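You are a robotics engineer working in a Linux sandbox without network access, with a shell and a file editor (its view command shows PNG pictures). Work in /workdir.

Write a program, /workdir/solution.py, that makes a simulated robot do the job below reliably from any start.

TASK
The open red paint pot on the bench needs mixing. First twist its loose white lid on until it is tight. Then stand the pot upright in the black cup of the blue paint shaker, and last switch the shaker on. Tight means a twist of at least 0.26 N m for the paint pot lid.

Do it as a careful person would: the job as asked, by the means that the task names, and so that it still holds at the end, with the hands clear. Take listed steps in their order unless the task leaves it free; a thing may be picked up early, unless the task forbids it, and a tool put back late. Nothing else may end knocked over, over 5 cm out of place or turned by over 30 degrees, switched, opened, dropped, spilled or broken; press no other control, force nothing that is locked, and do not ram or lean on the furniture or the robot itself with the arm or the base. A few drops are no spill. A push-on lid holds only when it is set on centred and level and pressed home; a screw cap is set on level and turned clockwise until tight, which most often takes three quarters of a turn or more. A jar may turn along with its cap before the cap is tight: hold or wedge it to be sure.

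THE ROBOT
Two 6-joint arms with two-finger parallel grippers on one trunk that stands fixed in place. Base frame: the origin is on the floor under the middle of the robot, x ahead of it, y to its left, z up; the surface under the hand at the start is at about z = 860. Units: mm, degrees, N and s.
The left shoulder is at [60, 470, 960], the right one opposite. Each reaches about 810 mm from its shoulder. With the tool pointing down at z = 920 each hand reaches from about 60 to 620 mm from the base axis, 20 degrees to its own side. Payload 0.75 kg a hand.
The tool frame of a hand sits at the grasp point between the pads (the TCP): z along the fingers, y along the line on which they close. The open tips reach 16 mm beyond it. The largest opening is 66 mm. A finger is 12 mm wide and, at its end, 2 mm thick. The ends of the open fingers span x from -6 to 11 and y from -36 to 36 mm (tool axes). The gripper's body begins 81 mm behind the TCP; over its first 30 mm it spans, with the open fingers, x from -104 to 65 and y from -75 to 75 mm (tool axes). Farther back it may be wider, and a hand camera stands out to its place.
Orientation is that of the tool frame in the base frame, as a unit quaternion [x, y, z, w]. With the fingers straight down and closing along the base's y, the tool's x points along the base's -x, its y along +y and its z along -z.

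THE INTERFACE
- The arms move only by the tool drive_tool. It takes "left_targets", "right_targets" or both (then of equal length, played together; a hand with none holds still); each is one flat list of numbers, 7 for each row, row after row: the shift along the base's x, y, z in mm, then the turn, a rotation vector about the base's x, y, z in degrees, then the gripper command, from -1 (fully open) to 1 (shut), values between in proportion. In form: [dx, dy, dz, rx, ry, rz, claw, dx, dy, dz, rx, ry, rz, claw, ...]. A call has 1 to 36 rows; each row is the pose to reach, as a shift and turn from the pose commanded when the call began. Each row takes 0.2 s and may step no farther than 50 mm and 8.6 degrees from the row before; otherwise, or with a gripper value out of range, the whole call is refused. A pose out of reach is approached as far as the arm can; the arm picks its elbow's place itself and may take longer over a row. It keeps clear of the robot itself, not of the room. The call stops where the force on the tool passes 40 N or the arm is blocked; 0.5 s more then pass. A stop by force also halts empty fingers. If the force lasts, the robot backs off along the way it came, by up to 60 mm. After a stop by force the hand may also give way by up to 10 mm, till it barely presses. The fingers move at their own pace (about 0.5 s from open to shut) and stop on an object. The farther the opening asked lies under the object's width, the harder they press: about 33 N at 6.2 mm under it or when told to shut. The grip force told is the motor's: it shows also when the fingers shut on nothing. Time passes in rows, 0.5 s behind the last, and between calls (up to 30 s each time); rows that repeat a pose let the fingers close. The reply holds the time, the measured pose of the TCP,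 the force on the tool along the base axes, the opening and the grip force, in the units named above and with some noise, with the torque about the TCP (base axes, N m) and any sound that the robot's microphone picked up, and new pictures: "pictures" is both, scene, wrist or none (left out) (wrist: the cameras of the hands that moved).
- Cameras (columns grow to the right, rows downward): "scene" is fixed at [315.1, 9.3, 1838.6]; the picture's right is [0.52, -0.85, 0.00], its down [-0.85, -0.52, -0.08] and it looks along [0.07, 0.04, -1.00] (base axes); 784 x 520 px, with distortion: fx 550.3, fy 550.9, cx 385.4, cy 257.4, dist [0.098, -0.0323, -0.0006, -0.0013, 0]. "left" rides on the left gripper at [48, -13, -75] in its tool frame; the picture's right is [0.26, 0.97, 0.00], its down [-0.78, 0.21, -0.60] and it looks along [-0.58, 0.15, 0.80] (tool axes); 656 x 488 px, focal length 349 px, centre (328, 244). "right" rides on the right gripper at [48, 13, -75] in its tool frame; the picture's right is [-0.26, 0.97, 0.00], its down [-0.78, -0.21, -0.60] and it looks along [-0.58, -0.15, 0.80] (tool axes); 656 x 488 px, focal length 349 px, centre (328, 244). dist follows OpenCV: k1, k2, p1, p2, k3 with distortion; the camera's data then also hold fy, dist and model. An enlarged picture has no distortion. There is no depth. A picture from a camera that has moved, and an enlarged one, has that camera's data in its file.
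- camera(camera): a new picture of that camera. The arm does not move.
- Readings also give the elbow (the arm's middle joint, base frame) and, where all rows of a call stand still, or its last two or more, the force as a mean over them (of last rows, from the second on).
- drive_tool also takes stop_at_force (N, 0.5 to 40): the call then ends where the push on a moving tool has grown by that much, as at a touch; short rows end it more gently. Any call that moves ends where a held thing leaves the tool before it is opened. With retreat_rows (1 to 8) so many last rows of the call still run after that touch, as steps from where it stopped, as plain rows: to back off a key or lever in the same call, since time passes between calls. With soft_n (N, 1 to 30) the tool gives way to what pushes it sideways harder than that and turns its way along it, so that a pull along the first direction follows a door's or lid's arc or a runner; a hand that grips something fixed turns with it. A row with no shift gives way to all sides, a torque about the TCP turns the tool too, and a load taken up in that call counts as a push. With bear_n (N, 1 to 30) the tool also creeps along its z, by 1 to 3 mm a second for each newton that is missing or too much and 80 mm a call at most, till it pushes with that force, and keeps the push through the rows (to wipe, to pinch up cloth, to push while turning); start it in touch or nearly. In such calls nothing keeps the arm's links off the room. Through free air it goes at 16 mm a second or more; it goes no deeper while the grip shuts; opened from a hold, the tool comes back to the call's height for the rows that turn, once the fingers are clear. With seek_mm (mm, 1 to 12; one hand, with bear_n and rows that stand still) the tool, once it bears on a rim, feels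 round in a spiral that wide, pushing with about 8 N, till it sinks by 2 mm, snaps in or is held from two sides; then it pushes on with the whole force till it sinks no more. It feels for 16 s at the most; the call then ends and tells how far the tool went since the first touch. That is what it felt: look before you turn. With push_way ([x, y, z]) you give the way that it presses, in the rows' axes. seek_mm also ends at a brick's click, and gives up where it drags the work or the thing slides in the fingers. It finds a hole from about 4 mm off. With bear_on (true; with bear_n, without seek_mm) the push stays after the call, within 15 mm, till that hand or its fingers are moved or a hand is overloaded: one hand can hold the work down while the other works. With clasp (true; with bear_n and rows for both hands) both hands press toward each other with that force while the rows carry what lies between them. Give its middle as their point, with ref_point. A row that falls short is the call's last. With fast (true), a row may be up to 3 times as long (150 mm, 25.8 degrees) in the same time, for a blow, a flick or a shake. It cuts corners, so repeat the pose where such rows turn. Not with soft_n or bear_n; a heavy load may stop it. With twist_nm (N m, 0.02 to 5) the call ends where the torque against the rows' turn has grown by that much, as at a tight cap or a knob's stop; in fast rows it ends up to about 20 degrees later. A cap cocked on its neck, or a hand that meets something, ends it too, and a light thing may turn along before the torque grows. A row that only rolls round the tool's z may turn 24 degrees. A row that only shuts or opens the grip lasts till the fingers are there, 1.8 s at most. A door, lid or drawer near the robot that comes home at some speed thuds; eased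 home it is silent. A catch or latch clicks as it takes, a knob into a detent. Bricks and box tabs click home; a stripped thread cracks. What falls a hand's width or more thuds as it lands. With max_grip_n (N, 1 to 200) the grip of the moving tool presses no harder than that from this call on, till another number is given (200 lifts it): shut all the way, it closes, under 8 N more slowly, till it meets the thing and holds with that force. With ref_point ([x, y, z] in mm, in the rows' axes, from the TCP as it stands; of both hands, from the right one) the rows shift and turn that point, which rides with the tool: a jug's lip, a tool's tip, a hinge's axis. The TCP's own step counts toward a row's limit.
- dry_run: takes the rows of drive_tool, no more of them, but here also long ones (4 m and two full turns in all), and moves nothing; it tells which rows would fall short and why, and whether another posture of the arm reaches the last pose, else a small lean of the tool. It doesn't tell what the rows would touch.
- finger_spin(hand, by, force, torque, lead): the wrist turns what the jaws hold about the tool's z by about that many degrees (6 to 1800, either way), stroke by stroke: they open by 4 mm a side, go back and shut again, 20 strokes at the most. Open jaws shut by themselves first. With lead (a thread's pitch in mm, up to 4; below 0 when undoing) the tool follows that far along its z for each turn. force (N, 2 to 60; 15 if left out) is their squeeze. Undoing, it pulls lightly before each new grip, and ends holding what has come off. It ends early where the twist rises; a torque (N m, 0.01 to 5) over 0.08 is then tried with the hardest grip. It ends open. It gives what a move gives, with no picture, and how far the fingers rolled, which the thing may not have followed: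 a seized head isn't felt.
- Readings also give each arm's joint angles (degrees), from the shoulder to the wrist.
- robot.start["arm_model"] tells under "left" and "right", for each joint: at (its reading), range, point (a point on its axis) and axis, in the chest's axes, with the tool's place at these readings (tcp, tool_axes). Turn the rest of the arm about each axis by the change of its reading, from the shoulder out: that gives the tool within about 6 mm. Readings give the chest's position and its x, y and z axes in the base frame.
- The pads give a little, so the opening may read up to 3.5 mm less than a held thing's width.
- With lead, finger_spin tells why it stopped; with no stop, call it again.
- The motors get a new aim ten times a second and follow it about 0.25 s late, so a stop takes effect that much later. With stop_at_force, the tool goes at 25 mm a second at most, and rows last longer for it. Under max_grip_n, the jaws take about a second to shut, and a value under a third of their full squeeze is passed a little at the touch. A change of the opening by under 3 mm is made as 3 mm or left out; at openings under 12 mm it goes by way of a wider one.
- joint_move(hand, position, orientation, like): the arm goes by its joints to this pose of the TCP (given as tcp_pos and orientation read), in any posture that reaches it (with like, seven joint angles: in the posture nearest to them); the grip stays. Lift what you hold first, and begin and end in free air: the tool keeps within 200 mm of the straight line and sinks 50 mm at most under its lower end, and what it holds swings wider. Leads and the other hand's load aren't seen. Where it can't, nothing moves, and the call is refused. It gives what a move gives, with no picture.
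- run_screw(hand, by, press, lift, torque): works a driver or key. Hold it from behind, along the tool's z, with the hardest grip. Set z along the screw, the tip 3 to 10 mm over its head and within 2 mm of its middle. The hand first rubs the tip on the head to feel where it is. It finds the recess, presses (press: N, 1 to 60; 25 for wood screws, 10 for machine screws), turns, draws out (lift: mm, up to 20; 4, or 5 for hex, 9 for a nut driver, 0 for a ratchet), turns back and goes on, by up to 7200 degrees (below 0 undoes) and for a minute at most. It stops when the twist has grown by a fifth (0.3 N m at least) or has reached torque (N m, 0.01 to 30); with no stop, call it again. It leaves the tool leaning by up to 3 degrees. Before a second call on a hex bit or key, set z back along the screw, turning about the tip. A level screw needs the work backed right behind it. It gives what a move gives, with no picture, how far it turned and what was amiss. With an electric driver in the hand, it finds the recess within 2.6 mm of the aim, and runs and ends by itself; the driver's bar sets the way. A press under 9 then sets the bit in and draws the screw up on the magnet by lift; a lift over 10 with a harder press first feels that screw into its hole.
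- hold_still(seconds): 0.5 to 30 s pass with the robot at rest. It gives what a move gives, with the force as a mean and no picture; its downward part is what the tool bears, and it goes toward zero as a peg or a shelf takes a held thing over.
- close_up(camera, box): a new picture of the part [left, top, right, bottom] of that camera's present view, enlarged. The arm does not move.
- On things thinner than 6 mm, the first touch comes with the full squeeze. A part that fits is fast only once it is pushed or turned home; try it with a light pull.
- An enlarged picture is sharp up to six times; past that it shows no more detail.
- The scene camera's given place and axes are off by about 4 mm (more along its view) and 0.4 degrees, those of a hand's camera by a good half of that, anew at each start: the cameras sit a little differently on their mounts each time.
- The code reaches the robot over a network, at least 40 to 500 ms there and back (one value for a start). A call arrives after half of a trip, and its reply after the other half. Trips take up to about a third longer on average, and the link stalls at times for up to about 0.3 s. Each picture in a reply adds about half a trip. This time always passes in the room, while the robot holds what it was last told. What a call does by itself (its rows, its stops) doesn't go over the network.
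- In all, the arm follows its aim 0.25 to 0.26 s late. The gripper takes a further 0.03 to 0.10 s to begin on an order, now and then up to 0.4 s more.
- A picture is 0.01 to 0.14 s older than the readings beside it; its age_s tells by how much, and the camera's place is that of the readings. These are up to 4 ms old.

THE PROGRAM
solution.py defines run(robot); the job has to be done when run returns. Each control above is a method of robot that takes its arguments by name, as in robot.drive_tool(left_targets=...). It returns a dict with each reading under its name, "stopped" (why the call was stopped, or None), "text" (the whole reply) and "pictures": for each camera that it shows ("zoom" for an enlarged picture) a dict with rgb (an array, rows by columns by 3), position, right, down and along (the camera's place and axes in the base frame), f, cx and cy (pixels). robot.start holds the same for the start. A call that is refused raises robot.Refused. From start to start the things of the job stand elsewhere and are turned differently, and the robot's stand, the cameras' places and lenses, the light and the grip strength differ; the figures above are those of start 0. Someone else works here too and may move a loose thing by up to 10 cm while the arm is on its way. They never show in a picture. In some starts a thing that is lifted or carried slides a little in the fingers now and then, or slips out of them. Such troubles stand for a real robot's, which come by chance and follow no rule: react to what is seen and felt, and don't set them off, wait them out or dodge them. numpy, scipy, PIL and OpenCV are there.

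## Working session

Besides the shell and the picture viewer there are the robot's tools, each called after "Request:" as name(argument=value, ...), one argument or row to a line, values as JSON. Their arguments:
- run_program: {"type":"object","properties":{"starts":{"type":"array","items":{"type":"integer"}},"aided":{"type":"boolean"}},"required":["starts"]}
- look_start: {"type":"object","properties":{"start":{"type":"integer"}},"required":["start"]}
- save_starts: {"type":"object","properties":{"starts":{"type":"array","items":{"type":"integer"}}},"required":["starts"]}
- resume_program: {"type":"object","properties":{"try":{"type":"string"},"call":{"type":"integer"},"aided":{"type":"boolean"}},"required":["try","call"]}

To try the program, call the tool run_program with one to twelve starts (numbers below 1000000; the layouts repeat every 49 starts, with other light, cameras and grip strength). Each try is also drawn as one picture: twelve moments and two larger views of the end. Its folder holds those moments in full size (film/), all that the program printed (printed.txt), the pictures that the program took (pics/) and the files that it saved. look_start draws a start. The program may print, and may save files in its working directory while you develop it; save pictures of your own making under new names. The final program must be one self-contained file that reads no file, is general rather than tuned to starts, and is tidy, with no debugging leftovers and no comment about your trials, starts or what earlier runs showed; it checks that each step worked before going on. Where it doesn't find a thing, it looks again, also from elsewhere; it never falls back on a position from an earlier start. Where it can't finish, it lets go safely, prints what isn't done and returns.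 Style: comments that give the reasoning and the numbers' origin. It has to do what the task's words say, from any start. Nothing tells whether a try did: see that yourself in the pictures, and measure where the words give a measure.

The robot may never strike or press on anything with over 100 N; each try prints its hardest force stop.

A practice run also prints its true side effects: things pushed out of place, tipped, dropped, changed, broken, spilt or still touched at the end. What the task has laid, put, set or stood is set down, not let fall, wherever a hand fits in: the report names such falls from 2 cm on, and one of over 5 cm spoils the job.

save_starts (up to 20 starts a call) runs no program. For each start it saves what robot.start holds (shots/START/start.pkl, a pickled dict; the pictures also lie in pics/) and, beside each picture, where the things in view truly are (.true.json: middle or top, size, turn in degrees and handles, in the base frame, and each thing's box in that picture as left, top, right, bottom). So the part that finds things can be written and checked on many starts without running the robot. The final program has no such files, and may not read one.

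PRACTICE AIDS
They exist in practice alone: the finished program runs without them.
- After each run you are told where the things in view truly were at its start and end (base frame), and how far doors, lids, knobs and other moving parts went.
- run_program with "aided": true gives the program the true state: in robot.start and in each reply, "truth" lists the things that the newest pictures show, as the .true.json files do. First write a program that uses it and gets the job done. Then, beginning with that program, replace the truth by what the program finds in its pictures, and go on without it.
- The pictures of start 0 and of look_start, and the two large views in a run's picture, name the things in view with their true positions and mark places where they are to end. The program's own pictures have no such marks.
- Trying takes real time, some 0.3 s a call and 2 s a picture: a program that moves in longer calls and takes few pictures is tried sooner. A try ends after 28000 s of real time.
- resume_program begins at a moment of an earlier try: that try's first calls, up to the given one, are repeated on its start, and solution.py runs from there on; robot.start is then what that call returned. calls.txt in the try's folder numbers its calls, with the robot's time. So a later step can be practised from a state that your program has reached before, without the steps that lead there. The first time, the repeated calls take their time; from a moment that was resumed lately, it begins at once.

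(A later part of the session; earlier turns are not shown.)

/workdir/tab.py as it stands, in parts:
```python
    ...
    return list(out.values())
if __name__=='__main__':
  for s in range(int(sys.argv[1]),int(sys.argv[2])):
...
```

View /workdir/pics/m0.png

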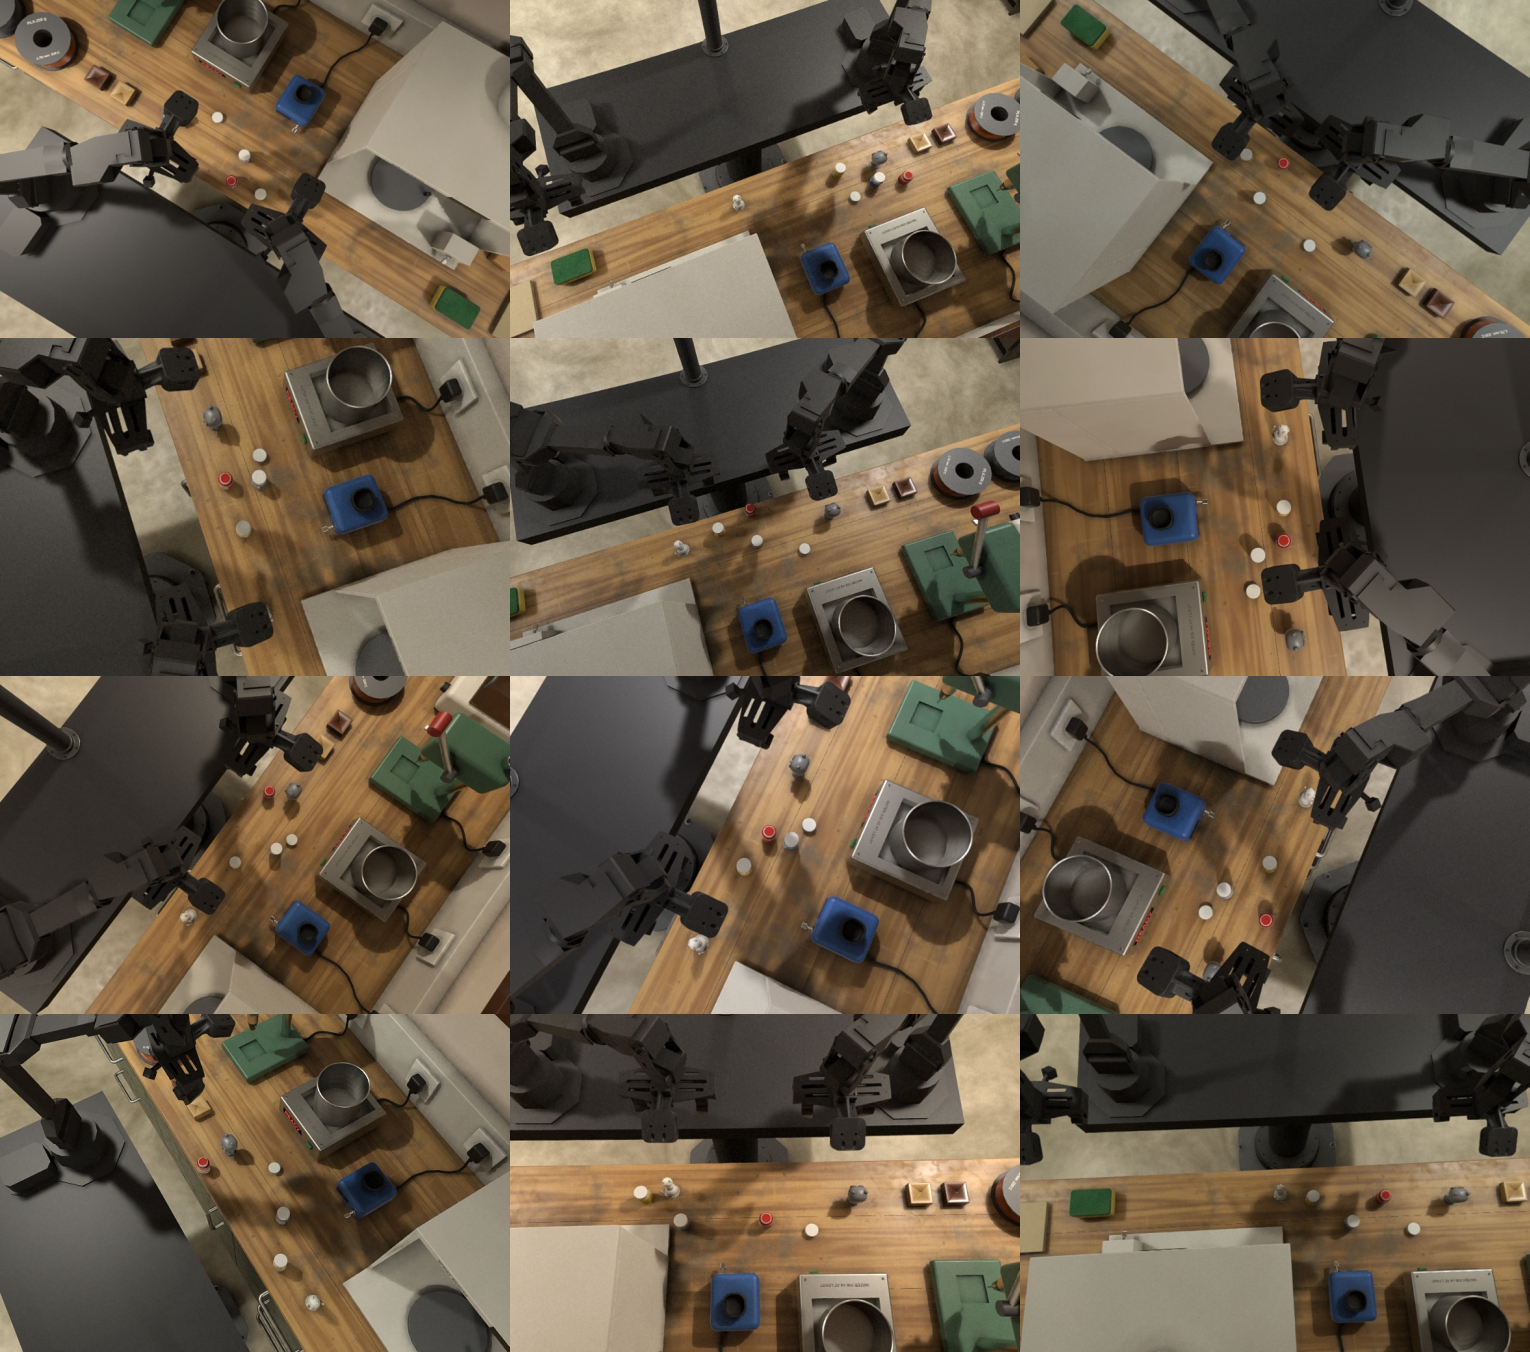

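```bash
cd /workdir; cat > solution.py <<'E'
import numpy as np, cv2
def proj(p,X):
    d=np.array(X,float)-p['position']
    return p['cx']+p['f']*d@p['right']/(d@p['along']), p['cy']+p['f']*d@p['down']/(d@p['along'])
def run(robot):
    s=robot.start
    print([a for a in dir(robot) if not a.startswith('_')])
    print(s.keys())
    sc=s['pictures']['scene']
    for X,h in (((321,74,890),65),((590,30,910),65),((450,200,870),65)):
        u,v=proj(sc,X)
        r=robot.close_up(camera='scene',box=[int(u-h),int(v-h*.67),int(u+h),int(v+h*.67)])
        print(r['text']); print({k:(x if k!='rgb' else x.shape) for k,x in r['pictures']['zoom'].items()})
    r=robot.close_up(camera='right',box=[400,265,540,385])
    print(r['text']); print({k:(x if k!='rgb' else x.shape) for k,x in r['pictures']['zoom'].items()})
    r=robot.close_up(camera='right',box=[385,40,565,170])
    r=robot.dry_run(left_targets=[300,-170,-150,0,0,0,-1])
    print(r)
    r=robot.drive_tool(left_targets=[20,0,-30,0,0,0,-1,40,0,-60,0,0,0,-1,60,0,-90,0,0,0,-1,80,0,-120,0,0,0,-1],pictures='wrist')
    print(r['text']); print(r.keys()); print(r.get('truth'))
    r=robot.hold_still(seconds=1); print(r['text'])
    r=robot.drive_tool(left_targets=[0,0,0,0,0,0,0.1]*3,pictures='wrist')
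    print(r['text'])
    r=robot.drive_tool(left_targets=[0,0,0,0,0,0,1]*3,pictures='both')
    print(r['text'])
E
```

```text
(no output)
```

Request:
run_program(
  starts=[0],
  aided=true,
)

```text
start 0: the program ran to its end; ended at 6 s after 10 calls; force stops 0; side effects: none; picture: runs/005_start0/film.png
truly, at the start (base frame, mm): paint pot middle [321.0, 74.0, 882.0], turned -69.0 degrees; paint shaker cup seat top [608.0, 30.0, 930.0], turned -90.0 degrees; paint shaker mode switch middle [530.0, 2.0, 887.0], turned to -0.0 degrees (shut 0.0, open 40.0); paint pot lid middle [332.0, -10.0, 903.0], turned -60.0 degrees; unpainted cat figure middle [350.0, -120.0, 892.0], turned -80.0 degrees; paint pot middle [332.0, -10.0, 882.0], turned -60.0 degrees; unpainted owl figure middle [380.0, 300.0, 894.0], turned -90.0 degrees; paint pot lid middle [397.0, 80.0, 903.0], turned -85.0 degrees; paint pot middle [397.0, 80.0, 882.0], turned -85.0 degrees; paint pot lid middle [450.0, 200.0, 866.0], turned 180.0 degrees; ultrasonic cleaner start key middle [546.0, 195.0, 902.0], slid to -0.0 (shut 0.0, open 3.0); plinth middle [370.0, 450.0, 871.0], turned -90.0 degrees; paint shaker cup middle [608.0, 30.0, 933.0], slid to -0.0 (shut 0.0, open 4.0); paint shaker middle [600.0, 30.0, 890.0], turned -90.0 degrees; cleaner tank middle [665.0, 250.0, 955.0], turned -180.0 degrees; ultrasonic cleaner middle [650.0, 250.0, 895.0], turned -90.0 degrees
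truly, at the end (base frame, mm): paint pot middle [321.0, 74.0, 882.0], turned -69.0 degrees; paint shaker cup seat top [608.0, 30.0, 930.0], turned -90.0 degrees; paint shaker mode switch middle [530.0, 2.0, 887.0], turned to -0.0 degrees (shut 0.0, open 40.0); unpainted owl figure middle [380.0, 300.0, 894.0], turned -90.0 degrees; paint pot lid middle [450.0, 200.0, 866.0], turned 180.0 degrees; paint pot lid middle [397.0, 80.0, 903.0], turned -85.0 degrees; paint pot middle [397.0, 80.0, 882.0], turned -85.0 degrees; ultrasonic cleaner start key middle [546.0, 195.0, 902.0], slid to -0.0 (shut 0.0, open 3.0); paint pot lid middle [332.0, -10.0, 903.0], turned -60.0 degrees; unpainted cat figure middle [350.0, -120.0, 892.0], turned -80.0 degrees; paint pot middle [332.0, -10.0, 882.0], turned -60.0 degrees; plinth middle [370.0, 450.0, 871.0], turned -90.0 degrees; paint shaker cup middle [608.0, 30.0, 933.0], slid to -0.0 (shut 0.0, open 4.0); ultrasonic cleaner middle [650.0, 250.0, 895.0], turned -90.0 degrees; cleaner tank middle [665.0, 250.0, 955.0], turned -180.0 degrees; paint shaker middle [600.0, 30.0, 890.0], turned -90.0 degrees
truly, parts that move: paint shaker mode switch turns from 0 (shut) to 40 (open) degrees: -0 at the start, -0 to -0 on the way, -0 at the end; ultrasonic cleaner start key slides from 0 (shut) to 3 (open) mm: -0 at the start, -0 to -0 on the way, -0 at the end; paint shaker cup slides from 0 (shut) to 4 (open) mm: -0 at the start, -0 to -0 on the way, -0 at the end
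 [860.0, 920.0]}]
clock: 3.5
left_tcp_pos: [374.5, 200.4, 1000.9]
left_orientation: [0.001, 1.0, -0.002, -0.001]
left_contact_force: [0.0, -0.6, 5.9]
left_mean force: [1.0, -1.6, 6.4]
left_wrist_torque: [0.33, 0.26, 0.02]
left_width: 66.0
left_finger_force: 0.1
left_joint angles: [40.5, 11.3, 0.0, 86.8, 0.2, 81.9, 40.4]
left_elbow: [149.0, 394.0, 1243.0]
right_tcp_pos: [281.3, -70.7, 1115.2]
right_orientation: [-0.002, 1.0, -0.005, -0.003]
right_contact_force: [-1.1, -2.0, -1.1]
right_mean force: [-1.22, -2.36, -2.09]
right_wrist_torque: [0.22, -0.02, 0.04]
right_width: 66.0
right_finger_force: 0.0
right_joint angles: [61.0, 24.4, 0.0, 44.8, 0.0, 111.4, 60.7]
right_elbow: [147.0, -313.8, 1207.9]
chest position: [0.0, 0.2, 959.9]
chest axes: [[1.0, 0.0, 0.0], [0.0, 1.0, 0.0], [0.0, 0.0, 1.0]]
clock: 4.9
left_tcp_pos: [374.6, 200.3, 1000.4]
left_orientation: [0.0, 1.0, -0.002, -0.001]
left_contact_force: [-0.4, 0.1, 5.6]
left_mean force: [0.13, -0.44, 5.61]
left_wrist_torque: [0.35, 0.29, 0.0]
left_width: 30.0
left_finger_force: 0.1
left_joint angles: [40.5, 11.3, 0.0, 86.8, 0.3, 81.8, 40.4]
left_elbow: [149.0, 394.0, 1241.9]
right_tcp_pos: [281.3, -70.7, 1115.2]
right_orientation: [-0.002, 1.0, -0.005, -0.003]
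right_contact_force: [-0.9, -2.0, -0.8]
right_mean force: [-0.93, -2.14, -1.71]
right_wrist_torque: [0.23, -0.03, 0.03]
right_width: 66.0
right_finger_force: 0.0
right_joint angles: [61.0, 24.4, 0.0, 44.8, 0.0, 111.4, 60.7]
right_elbow: [147.0, -313.8, 1207.9]
left joints allow a turn about the tool's z of: [210.0, -130.0]
chest position: [0.0, 0.2, 959.9]
chest axes: [[1.0, 0.0, 0.0], [0.0, 1.0, 0.0], [0.0, 0.0, 1.0]]
clock: 6.3
left_tcp_pos: [375.1, 200.7, 1000.1]
left_orientation: [0.001, 1.0, -0.001, 0.0]
left_contact_force: [2.3, 0.0, 5.7]
left_mean force: [0.81, -0.33, 5.63]
left_wrist_torque: [0.26, 0.4, -0.05]
left_width: 0.0
left_finger_force: 25.8
left_joint angles: [40.5, 11.3, 0.0, 86.8, 0.1, 81.7, 40.4]
left_elbow: [149.0, 394.0, 1241.9]
right_tcp_pos: [281.3, -70.8, 1115.2]
right_orientation: [-0.002, 1.0, -0.005, -0.003]
right_contact_force: [-0.9, -0.8, -2.0]
right_mean force: [-0.83, -1.75, -1.68]
right_wrist_torque: [0.24, -0.02, 0.06]
right_width: 66.0
right_finger_force: 0.1
right_joint angles: [61.0, 24.4, 0.0, 44.8, 0.0, 111.4, 60.7]
right_elbow: [147.0, -313.8, 1207.9]
left joints allow a turn about the tool's z of: [210.0, -130.0]
chest position: [0.0, 0.2, 959.9]
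chest axes: [[1.0, 0.0, 0.0], [0.0, 1.0, 0.0], [0.0, 0.0, 1.0]]
```

```bash
cd /workdir; ls -R runs/005_start0 | head -60; cat runs/005_start0/calls.txt | cut -c1-200; grep -v -E '^(left|right)_|^chest' runs/005_start0/printed.txt | cut -c1-700 | head -40
```

```text
runs/005_start0:
calls.txt
film
film.png
pics
printed.txt
solution.py

runs/005_start0/film:
00_0s.png
01_0s.png
02_0s.png
03_6s.png
04_6s.png
05_6s.png
06_6s.png
07_6s.png
08_6s.png
09_6s.png
10_6s.png
11_6s.png

runs/005_start0/pics:
000_left.json
000_left.png
000_right.json
000_right.png
000_scene.json
000_scene.png
001_zoom.json
001_zoom.png
002_zoom.json
002_zoom.png
003_zoom.json
003_zoom.png
004_zoom.json
004_zoom.png
005_zoom.json
005_zoom.png
007_left.json
007_left.png
009_left.json
009_left.png
010_left.json
010_left.png
010_scene.json
010_scene.png
1 0.1 s close_up
2 0.2 s close_up
3 0.3 s close_up
4 0.4 s close_up
5 0.5 s close_up
6 0.6 s dry_run
7 1.9 s drive_tool
8 3.5 s hold_still
9 4.9 s drive_tool
10 6.3 s drive_tool
['Refused', 'start']
dict_keys(['stopped', 'text', 'clock', 'left_tcp_pos', 'left_orientation', 'left_contact_force', 'left_wrist_torque', 'left_width', 'left_finger_force', 'left_joint angles', 'left_elbow', 'right_tcp_pos', 'right_orientation', 'right_contact_force', 'right_wrist_torque', 'right_width', 'right_finger_force', 'right_joint angles', 'right_elbow', 'chest position', 'chest axes', 'truth', 'pictures', 'arm_model'])
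6.00 times; it has an f, cx and cy of its own
{'position': array([ 315.1,    9.3, 1838.6]), 'right': array([ 0.5242, -0.8516,  0.    ]), 'down': array([-0.849 , -0.5226, -0.0785]), 'along': array([ 0.0669,  0.0412, -0.9969]), 'f': 3302.0, 'cx': 573.3, 'cy': 139.9, 'age_s': 0.046, 'rgb': (521, 784, 3)}
6.03 times; it has an f, cx and cy of its own
{'position': array([ 315.1,    9.3, 1838.6]), 'right': array([ 0.5242, -0.8516,  0.    ]), 'down': array([-0.849 , -0.5226, -0.0785]), 'along': array([ 0.0669,  0.0412, -0.9969]), 'f': 3317.1, 'cx': -49.2, 'cy': 857.5, 'age_s': 0.045, 'rgb': (521, 784, 3)}
6.02 times; it has an f, cx and cy of its own
{'position': array([ 315.1,    9.3, 1838.6]), 'right': array([ 0.5242, -0.8516,  0.    ]), 'down': array([-0.849 , -0.5226, -0.0785]), 'along': array([ 0.0669,  0.0412, -0.9969]), 'f': 3311.0, 'cx': 699.2, 'cy': 726.1, 'age_s': 0.045, 'rgb': (521, 784, 3)}
4.07 times; it has an f, cx and cy of its own
{'position': array([ 233.9,  -56.9, 1189.2]), 'right': array([ 0.2535,  0.9673, -0.0124]), 'down': array([ 0.7794, -0.1966,  0.5948]), 'along': array([ 0.5729, -0.1604, -0.8038]), 'f': 1420.9, 'cx': -249.5, 'cy': -85.4, 'age_s': 0.038, 'rgb': (488, 656, 3)}
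{'stopped': None, 'text': 'left hand would fall short: row 1 (row 1: the arm is stretched; short by 173.0 mm and 0.0 degrees; no clear posture reaches the last pose from here)', 'left hand would fall short': 'row 1 (row 1: the arm is stretched; short by 173.0 mm and 0.0 degrees; no clear posture reaches the last pose from here)', 'truth': [{'name': 'paint pot', 'centre': [321.0, 74.0, 882.0], 'size': [32.0, 32.0, 44.0], 'yaw': -69.0, 'tilt': 0, 'foot_top_z': [860.0, 904.0]}, {'name': 'paint shaker cup seat', 'top': [608.0, 30.0, 930.0], 'size': [38.0, 38.0], 'yaw': -90.0}, {'name': 'paint shaker mode switch', 'centre': [530.0, 2.0, 887.0], 'moves': 'turns', 'axis': [0.0, 1.0, 0.0], 'pivot': 
clock: 1.9
left joints allow a turn about the tool's z of: [210.0, -130.0]
dict_keys(['stopped', 'text', 'clock', 'left_tcp_pos', 'left_orientation', 'left_contact_force', 'left_wrist_torque', 'left_width', 'left_finger_force', 'left_joint angles', 'left_elbow', 'right_tcp_pos', 'right_orientation', 'right_contact_force', 'right_wrist_torque', 'right_width', 'right_finger_force', 'right_joint angles', 'right_elbow', "left joints allow a turn about the tool's z of", 'chest position', 'chest axes', 'truth', 'pictures'])
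[{'name': 'paint pot', 'centre': [321.0, 74.0, 882.0], 'size': [32.0, 32.0, 44.0], 'yaw': -69.0, 'tilt': 0, 'foot_top_z': [860.0, 904.0]}, {'name': 'paint shaker cup seat', 'top': [608.0, 30.0, 930.0], 'size': [38.0, 38.0], 'yaw': -90.0}, {'name': 'paint shaker mode switch', 'centre': [530.0, 2.0, 887.0], 'moves': 'turns', 'axis': [0.0, 1.0, 0.0], 'pivot': [545.0, 2.0, 893.0], 'now': -0.0, 'shut_open': [0.0, 40.0]}, {'name': 'unpainted owl figure', 'centre': [380.0, 300.0, 894.0], 'size': [40.0, 34.0, 69.0], 'yaw': -90.0, 'tilt': 0, 'foot_top_z': [860.0, 929.0]}, {'name': 'paint pot lid', 'centre': [450.0, 200.0, 866.0], 'size': [30.0, 30.0, 13.0], 'yaw': 180.0, 'tilt': 0, 'foot_top_z': [860
clock: 3.5
clock: 4.9
left joints allow a turn about the tool's z of: [210.0, -130.0]
clock: 6.3
left joints allow a turn about the tool's z of: [210.0, -130.0]
```

```bash
cd /workdir; cat > mont.py <<'E'
import cv2,sys,numpy as np
def mont(files,out,cols=3,w=520,label=True):
    ims=[]
    for f in files:
        i=cv2.imread(f) if isinstance(f,str) else f
        i=cv2.resize(i,(w,int(i.shape[0]*w/i.shape[1])),interpolation=cv2.INTER_AREA)
        if label and isinstance(f,str): cv2.putText(i,'/'.join(f.split('/')[-3::2]),(3,13),0,.42,(0,255,255),1)
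        ims.append(i)
    h=max(i.shape[0] for i in ims)
    ims=[np.pad(i,((0,h-i.shape[0]),(0,0),(0,0))) for i in ims]
    while len(ims)%cols: ims.append(ims[0]*0)
    cv2.imwrite(out,np.vstack([np.hstack(ims[r:r+cols]) for r in range(0,len(ims),cols)]))
if __name__=='__main__':
    mont(sys.argv[3:],'/workdir/pics/m.png',int(sys.argv[1]),int(sys.argv[2]))
E
P=runs/005_start0/pics; python3 mont.py 3 560 $P/001_zoom.png $P/002_zoom.png $P/003_zoom.png $P/004_zoom.png $P/005_zoom.png $P/010_scene.png $P/007_left.png $P/009_left.png $P/010_left.png
```

```text
(no output)
```

View /workdir/pics/m.png

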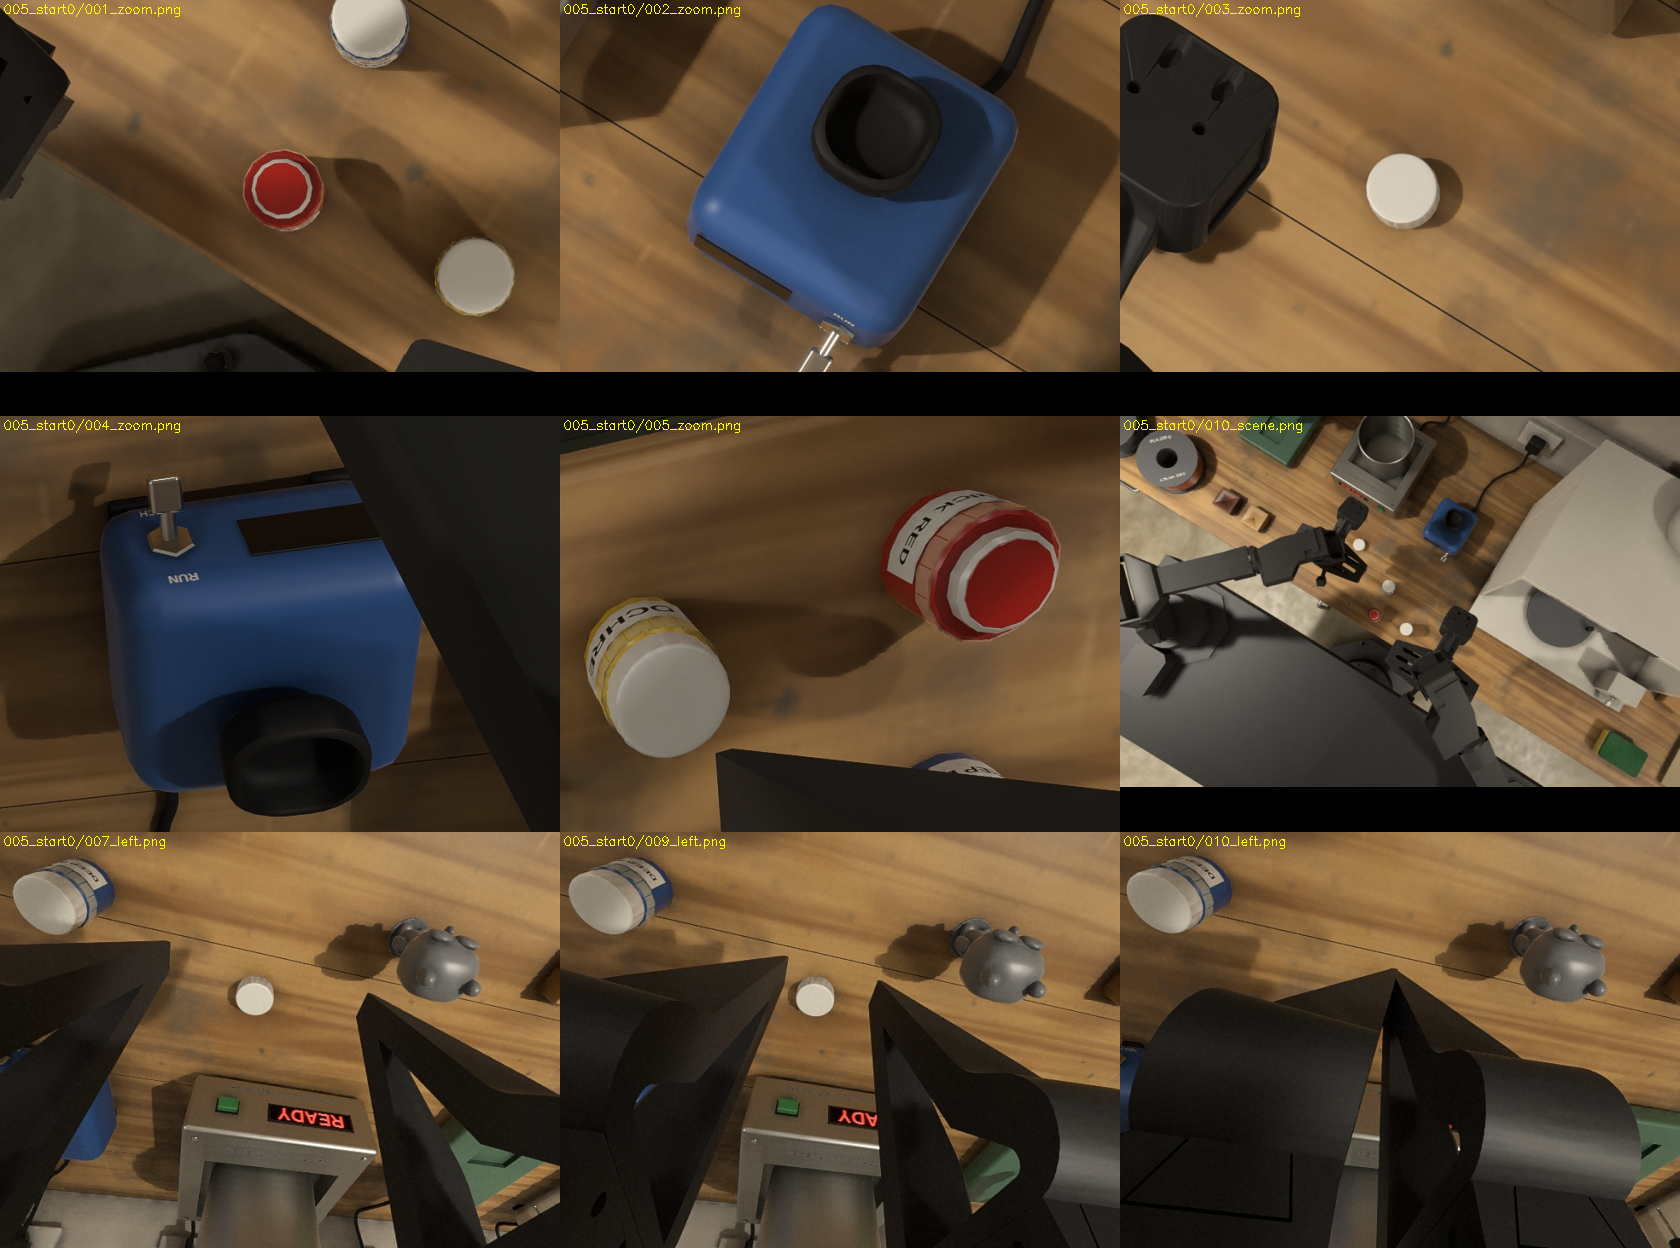

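View /workdir/runs/005_start0/film/11_6s.png

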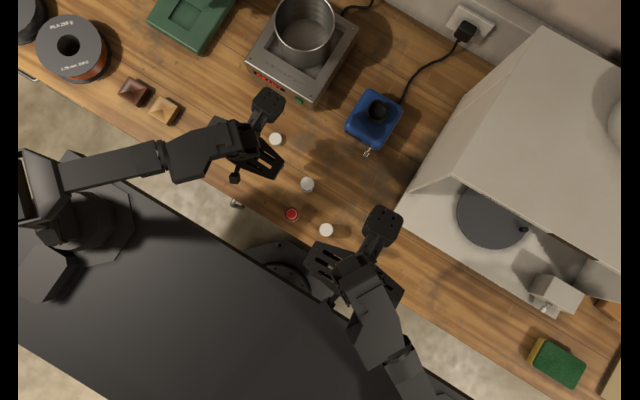

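View /workdir/runs/005_start0/film.png

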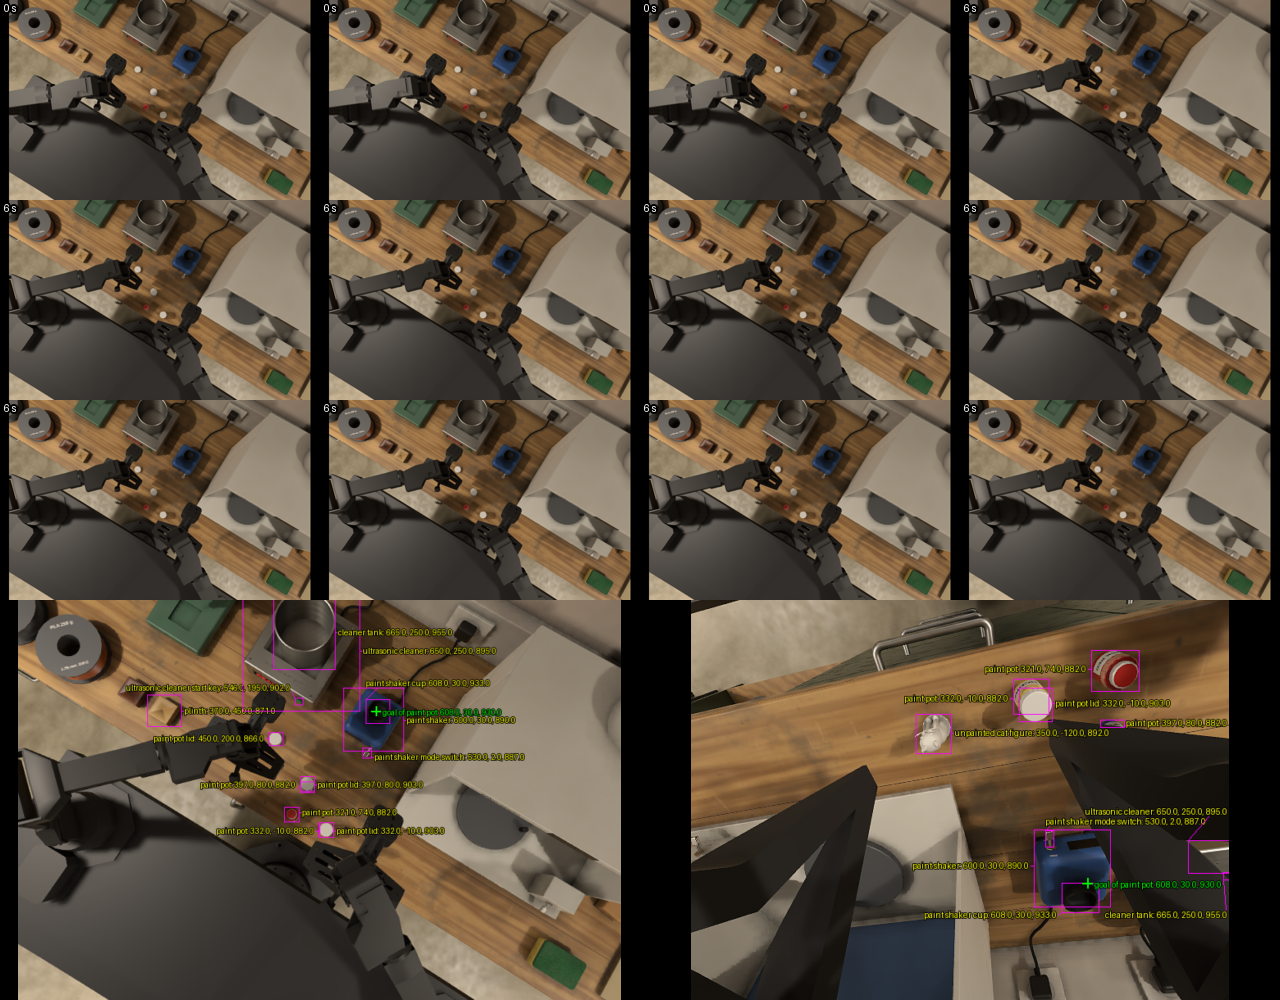

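```bash
cd /workdir; cat > lib.py <<'E'
import numpy as np, cv2, json, pickle
from scipy.spatial.transform import Rotation as Rot
def load(path):
    c=json.load(open(path+'.json'))
    c={k:(np.array(v,float) if isinstance(v,list) else v) for k,v in c.items()}
    c['rgb']=cv2.imread(path+'.png')[...,::-1].copy()
    return c
def axes(p):
    M=np.array([p['right'],p['down'],p['along']],float)
    u,_,vt=np.linalg.svd(M); return u@vt
def proj(p,X):
    d=(np.asarray(X,float)-p['position'])@axes(p).T
    x,y=d[...,0]/d[...,2],d[...,1]/d[...,2]
    if p.get('dist') is not None:
        k1,k2,p1,p2,k3=p['dist']; r=x*x+y*y; s=1+k1*r+k2*r*r+k3*r**3
        x,y=x*s+2*p1*x*y+p2*(r+2*x*x), y*s+p1*(r+2*y*y)+2*p2*x*y
    return np.stack([p['cx']+p['f']*x,p['cy']+p.get('fy',p['f'])*y],-1)
def ray(p,uv):
    uv=np.asarray(uv,float)
    x=(uv[...,0]-p['cx'])/p['f']; y=(uv[...,1]-p['cy'])/p.get('fy',p['f'])
    if p.get('dist') is not None:
        k1,k2,p1,p2,k3=p['dist']; x0,y0=x,y
        for _ in range(8):
            r=x*x+y*y; s=1+k1*r+k2*r*r+k3*r**3
            x,y=(x0-2*p1*x*y-p2*(r+2*x*x))/s,(y0-p1*(r+2*y*y)-2*p2*x*y)/s
    return np.stack([x,y,np.ones_like(x)],-1)@axes(p)
def onz(p,uv,z):
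    d=ray(p,uv); return p['position']+d*((z-p['position'][2])/d[...,2])[...,None]
def plan(p,z,x0,x1,y0,y1,s):
    X,Y=np.meshgrid(np.arange(x1,x0,-s),np.arange(y1,y0,-s),indexing='ij')
    uv=proj(p,np.stack([X,Y,X*0+z],-1)).astype(np.float32)
    return cv2.remap(p['rgb'],uv[...,0],uv[...,1],cv2.INTER_LINEAR)
E
python3 - <<'E'
from lib import *
from mont import mont
ims=[]
for s in (0,2,3):
    for c in ('scene','left','right'):
        p=load(f'shots/{s}/pics/000_{c}')
        im=plan(p,860,260,620,-120,380,1)[...,::-1].copy()
        for t in json.load(open(f'shots/{s}/pics/000_{c}.true.json'))['things']:
            if 'lid' in t['name'] or 'pot' in t['name']:
                top=np.array(t['centre']);top[2]=t['foot_top_z'][1]
                q=onz(p,proj(p,top),860); cv2.circle(im,(int(380-q[1]),int(620-q[0])),3,(0,255,0),-1)
        ims.append(im)
mont(ims,'pics/m.png',3,500)
E
```

```text
(no output)
```

View /workdir/pics/m.png

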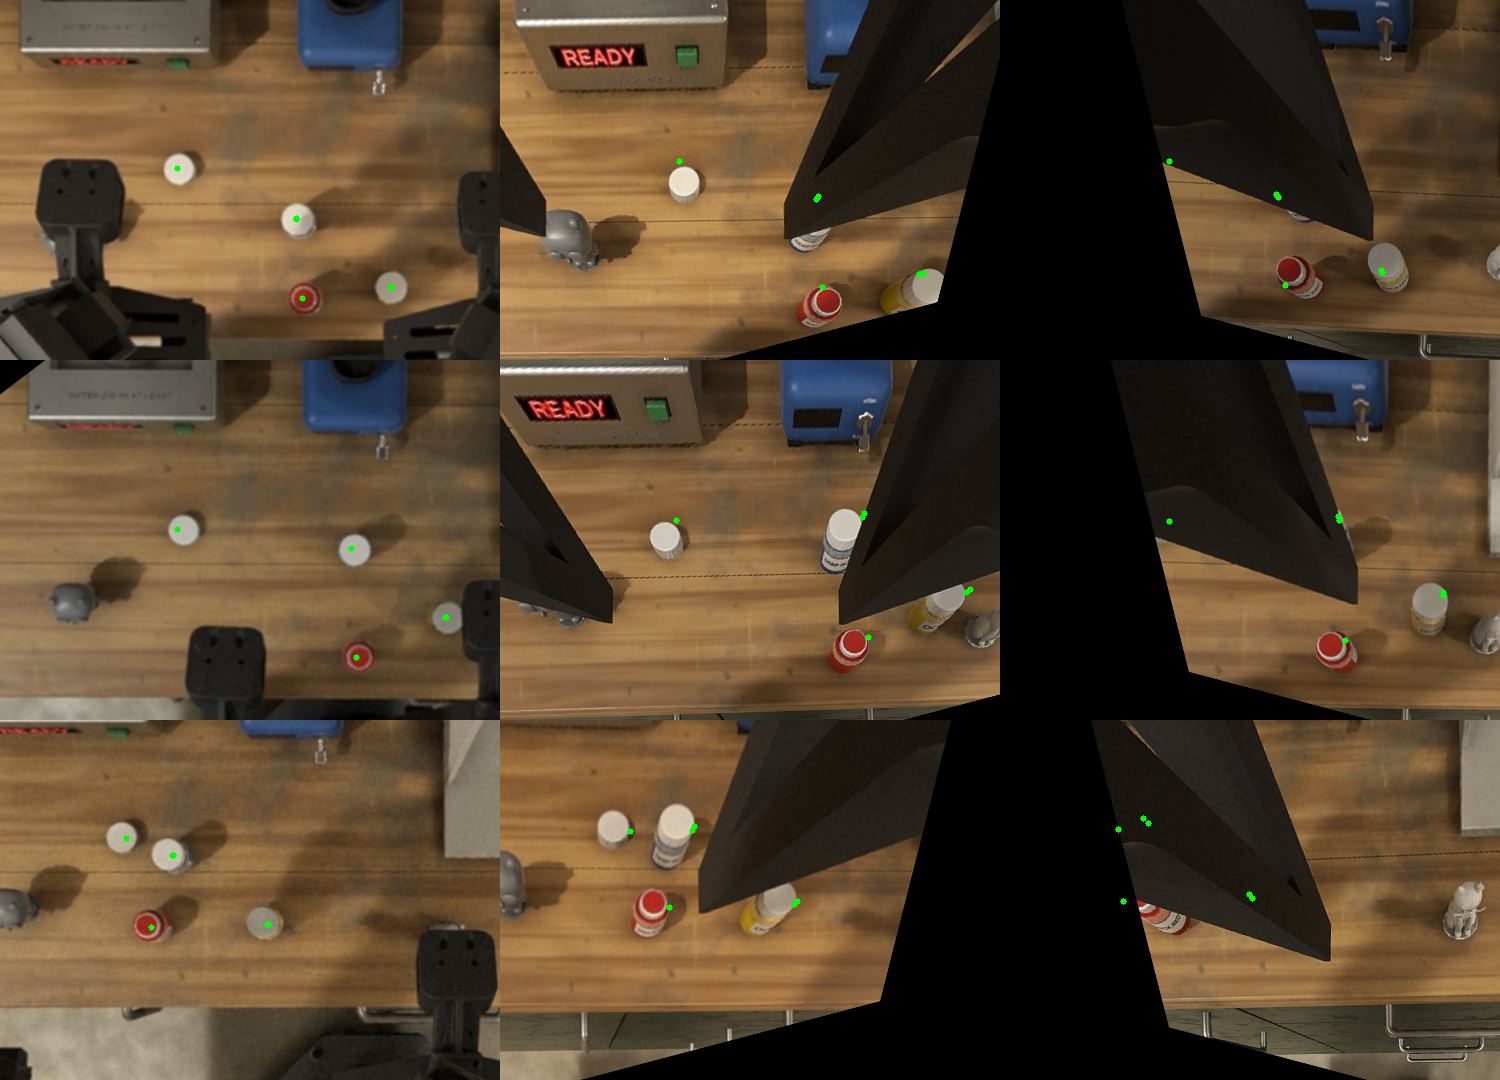

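```bash
cd /workdir; cat > kin.py <<'E'
import numpy as np
from scipy.spatial.transform import Rotation as Rot
class Model:
    def __init__(s,m,chest=(0,0,960)):
        s.at=np.array(m['at']);s.rng=np.array(m['range']);s.pt=np.array(m['point'])+chest;s.ax=np.array(m['axis'])
        s.tcp=np.array(m['tcp'])+chest
        u,_,vt=np.linalg.svd(np.array(m['tool_axes']).T); s.R=u@vt
    def fk(s,q):
        R=np.eye(3);t=np.zeros(3);P=[];A=[]
        for i in range(7):
            P.append(R@s.pt[i]+t);A.append(R@s.ax[i])
            if i==2: continue
            Ri=Rot.from_rotvec(s.ax[i]/np.linalg.norm(s.ax[i])*np.radians(q[i]-s.at[i])).as_matrix()
            t=t+R@(s.pt[i]-Ri@s.pt[i]);R=R@Ri
        p=R@s.tcp+t
        J=np.array([np.r_[np.cross(a,p-o),a] for a,o in zip(A,P)]).T
        return p,R@s.R,J,np.array(P)
    def ik(s,p,R,q):
        q=np.array(q,float)
        for _ in range(200):
            p0,R0,J,_=s.fk(q)
            e=np.r_[p-p0,200*Rot.from_matrix(R@R0.T).as_rotvec()]
            if np.linalg.norm(e)<.05:break
            J=J.copy();J[3:]*=200
            d=np.degrees(np.linalg.solve(J.T@J+25*np.eye(7),J.T@e))
            d*=min(1,10/np.abs(d).max())
            q=np.clip(q+d,s.rng[:,0],s.rng[:,1])
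        return q,np.linalg.norm(e)
def tool(az,pitch,roll=0):
    """fingers point to azimuth az, pitch degrees under the horizontal; roll 0: camera below / on the near side"""
    D=np.diag([-1.,1,-1])
    return Rot.from_euler('z',az,degrees=True).as_matrix()@Rot.from_euler('y',pitch-90,degrees=True).as_matrix()@D@Rot.from_euler('z',roll,degrees=True).as_matrix()
E
python3 - <<'E'
from kin import *
import pickle
np.set_printoptions(precision=1,suppress=True,linewidth=150)
d=pickle.load(open('shots/0/start.pkl','rb'))
L=Model(d['arm_model']['left']);Rm=Model(d['arm_model']['right'])
print(tool(0,0))
for p in ([450,200,880],[326,24,915],[326,24,980],[303,39,980],[549,180,915],[549,180,980],[503,133,980],[428,97,980],[500,150,980]):
    print(p,*L.ik(np.array(p),tool(0,90),L.at))
for c in ([608,30],[608,-20],[658,30],[658,80]):
  for pit in (45,35,30,20,10):
    az=np.degrees(np.arctan2(c[1]-470,c[0]-60))
    q,e=L.ik(np.r_[c,1010],tool(az,pit),L.at); print(c,pit,q,round(e,1))
print('right')
for p in ([350,100,1010],[380,50,1010],[350,150,1010]):
  for daz in (0,20,-20):
   for roll in (0,180):
    az=np.degrees(np.arctan2(p[1]+470,p[0]-60))+daz
    best=None
    for q0 in ([60,20,0,60,0,0,0],[60,20,0,60,60,10,100],[60,20,0,60,-60,10,-100],[60,20,0,60,60,-10,100],[60,20,0,60,-60,-10,-100]):
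        q,e=Rm.ik(np.array(p),tool(az,0,roll),q0)
        if e<1: print(p,round(az),roll,q);break
E
```

```text
[[-0.  0.  1.]
 [ 0.  1.  0.]
 [-1.  0. -0.]]
[450, 200, 880] [34.7 28.9  0.  83.5  0.  67.7 34.6] 0.00012293170651781531
[326, 24, 915] [59.2 35.9  0.  64.4  0.  79.8 59.1] 0.029027451538557986
[326, 24, 980] [59.2 34.6  0.  54.1  0.  91.3 59.1] 0.004265833889391597
[303, 39, 980] [60.6 28.4  0.  64.6  0.  87.  60.5] 0.03430444437012996
[549, 180, 915] [30.7 50.2  0.  38.2  0.  91.7 30.6] 0.02782898095841088
[549, 180, 980] [ 30.7  60.3   0.    5.8   0.  113.7  30.6] 3.685180528130314
[503, 133, 980] [ 37.3  48.3   0.   29.2   0.  102.5  37.2] 0.03677951075072995
[428, 97, 980] [45.4 35.9  0.  51.8  0.  92.3 45.3] 0.010218180085851422
[500, 150, 980] [36.  42.5  0.  40.1  0.  97.5 36. ] 0.019761924228790514
[608, 30] 45 [38.8 48.4  0.  34.6  0.  52.  -0.1] 0.0
[608, 30] 35 [38.8 40.5  0.  54.2  0.  30.3 -0.1] 0.0
[608, 30] 30 [38.8 38.6  0.  60.5  0.  20.9 -0.1] 0.0
[608, 30] 20 [38.8 36.9  0.  69.7 -0.1  3.4  0.1] 0.0
[608, 30] 10 [  38.8   37.5    0.    75.4 -175.    12.8  175. ] 5.3
[608, -20] 45 [41.8 62.4  0.   8.4  0.  63.4 -0.1] 16.8
[608, -20] 35 [41.8 51.8  0.  33.2  0.  40.  -0.1] 0.0
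[608, -20] 30 [41.8 47.8  0.  43.6  0.  28.6 -0.1] 0.0
[608, -20] 20 [41.8 44.4  0.  56.   0.   9.6 -0.1] 0.0
[608, -20] 10 [41.8 44.2  0.  63.  -0.1 -7.2  0. ] 0.0
[658, 30] 45 [36.3 63.   0.   7.7  0.  63.3 -0.1] 23.0
[658, 30] 35 [36.3 56.3  0.  24.5  0.  44.2 -0.1] 0.0
[658, 30] 30 [36.3 50.6  0.  38.4  0.  31.1 -0.1] 0.0
[658, 30] 20 [36.3 46.4  0.  52.3  0.  11.3 -0.1] 0.0
[658, 30] 10 [36.3 45.9  0.  59.8 -0.2 -5.6  0.2] 0.0
[658, 80] 45 [33.1 55.7  0.  20.6  0.  58.8 -0.1] 0.0
[658, 80] 35 [33.1 43.8  0.  48.3  0.  33.  -0.1] 0.0
[658, 80] 30 [33.1 41.4  0.  55.4  0.  23.2 -0.1] 0.0
[658, 80] 20 [33.1 39.3  0.  65.4 -0.   5.4 -0. ] 0.0
[658, 80] 10 [  33.1   39.7    0.    71.4 -175.    11.   175. ] 4.5
right
[350, 100, 1010] 63 0 [ 63.   29.7   0.   97.3  -0.  -37.   -0. ]
[350, 100, 1010] 83 0 [ 54.4  32.4   0.   92.5 -43.7 -43.9  34.5]
[350, 100, 1010] 83 180 [  54.4   32.4    0.    92.5  -43.6  -44.  -145.6]
[350, 100, 1010] 43 0 [ 71.6  32.4   0.   92.5  43.7 -43.9 -34.5]
[350, 100, 1010] 43 180 [ 71.6  32.4   0.   92.5  43.6 -44.  145.5]
[380, 50, 1010] 58 0 [ 58.4  25.5   0.  105.   -0.  -40.5  -0. ]
[380, 50, 1010] 78 0 [ 49.2  28.    0.  100.5 -41.9 -46.9  31.5]
[380, 50, 1010] 78 180 [  49.2   28.1    0.   100.4  -41.9  -46.9 -148.5]
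[380, 50, 1010] 38 0 [ 67.6  28.1   0.  100.5  41.9 -46.9 -31.6]
[380, 50, 1010] 38 180 [ 67.6  28.1   0.  100.5  41.8 -46.9 148.5]
[350, 150, 1010] 65 0 [ 64.9  36.8   0.   84.1  -0.  -30.9  -0. ]
[350, 150, 1010] 85 0 [ 57.1  39.7   0.   78.7 -48.1 -38.9  40.8]
[350, 150, 1010] 85 180 [  57.1   39.8    0.    78.6  -48.   -39.  -139.2]
[350, 150, 1010] 45 0 [ 72.8  39.7   0.   78.6  48.  -38.9 -40.9]
[350, 150, 1010] 45 180 [ 72.8  39.7   0.   78.7  47.9 -39.  139.2]
```

```bash
cd /workdir; cat > base.py <<'E'
import numpy as np, cv2, json, pickle, time
from scipy.spatial.transform import Rotation as Rot
np.set_printoptions(precision=1,suppress=True,linewidth=170)
class Bot:
    def __init__(s,robot):
        s.r=robot; s.last=robot.start; s.claw={'left':-1,'right':-1}; s.log=[]
    def pose(s,h): return np.array(s.last[h+'_tcp_pos'],float),Rot.from_quat(s.last[h+'_orientation']).as_matrix()
    def call(s,name,**k):
        r=getattr(s.r,name)(**k)
        if 'left_tcp_pos' in r: s.last=r
        if r.get('stopped'): print('  stopped:',r['stopped'])
        return r
    def shift(s,h,d,rv=(0,0,0),claw=None,step=35,hold=1,pictures='none',**k):
        if claw is not None: s.claw[h]=claw
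        d=np.array(d,float);rv=np.array(rv,float)
        n=int(max(1,np.ceil(np.linalg.norm(d)/step),np.ceil(np.linalg.norm(rv)/8)))
        rows=[[*(d*t),*(rv*t),s.claw[h]] for t in list(np.arange(1,n+1)/n)+[1]*hold]
        return s.call('drive_tool',**{h+'_targets':[float(x) for r in rows for x in r]},pictures=pictures,**k)
    def go(s,h,p,R,**k):
        p0,R0=s.pose(h)
        return s.shift(h,np.array(p)-p0,np.degrees(Rot.from_matrix(R@R0.T).as_rotvec()),**k)
    def err(s,h,p,R):
        p0,R0=s.pose(h); return np.r_[np.array(p)-p0,np.degrees(Rot.from_matrix(R@R0.T).as_rotvec())]
    def snap(s,h,tag=''):
        p=s.call('camera',camera=h)['pictures'][h]
        s.log.append(dict(tag=tag,hand=h,pic=p,read={k:v for k,v in s.last.items() if k not in('pictures','truth')}))
        return p
    def save(s): pickle.dump(s.log,open('log.pkl','wb'))
E
cat > exp.py <<'E'
def run(robot):
    b=Bot(robot); sc=robot.start['pictures']['scene']
    D=tool(0,90)
    b.snap('left','start'); b.snap('right','start')
    b.go('left',[260,470,1160],D); b.go('right',[260,-470,1160],D)
    zs=[]
    for x in (360,540):
        for y in (-130,90,310):
            u,v=proj(sc,[x,y,860]); h=120
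            box=np.array([u-h,v-h*.8,u+h,v+h*.8]); box=np.clip(box,0,[784,520,784,520])
            zs.append(b.call('close_up',camera='scene',box=[int(a) for a in box])['pictures']['zoom'])
    zs.append(b.call('camera',camera='scene')['pictures']['scene'])
    pickle.dump((zs,robot.start['arm_model'],robot.start.get('truth')),open('zs.pkl','wb'))
    for p,R in (([400,250,1060],D),([450,200,1000],D),([450,200,950],D),([450,200,950],tool(0,90,-45)),([450,200,950],tool(0,90,45)),([450,200,950],tool(0,90,90)),([450,200,950],tool(0,90,0)),([330,80,980],D),([380,120,1020],D),([480,100,1000],tool(-40,60)),([520,80,1000],tool(-40,30)),([600,35,1020],tool(-40,30)),([400,250,1060],tool(-40,60)),([260,470,1160],D)):
        for i in range(4):
            b.go('left',p,R); print('left',p,b.err('left',p,R))
        b.snap('left')
    for p,R in (([300,-200,1100],tool(50,60)),([350,0,1080],tool(60,20)),([350,100,1030],tool(63,0)),([350,100,1060],tool(80,0)),([350,100,1080],tool(80,0,90)),([350,100,1080],tool(80,0,179)),([350,100,1040],tool(80,0,179))):
        for i in range(3):
            b.go('right',p,R); print('right',p,b.err('right',p,R),b.last['right_joint angles'])
        b.snap('right')
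    b.save()
E
cat > build.sh <<'E'
#!/bin/bash
cd /workdir; cat "$@" > solution.py; python3 -c "import ast;ast.parse(open('solution.py').read())"
E
chmod +x build.sh; ./build.sh lib.py kin.py base.py exp.py
```

```text
(no output)
```

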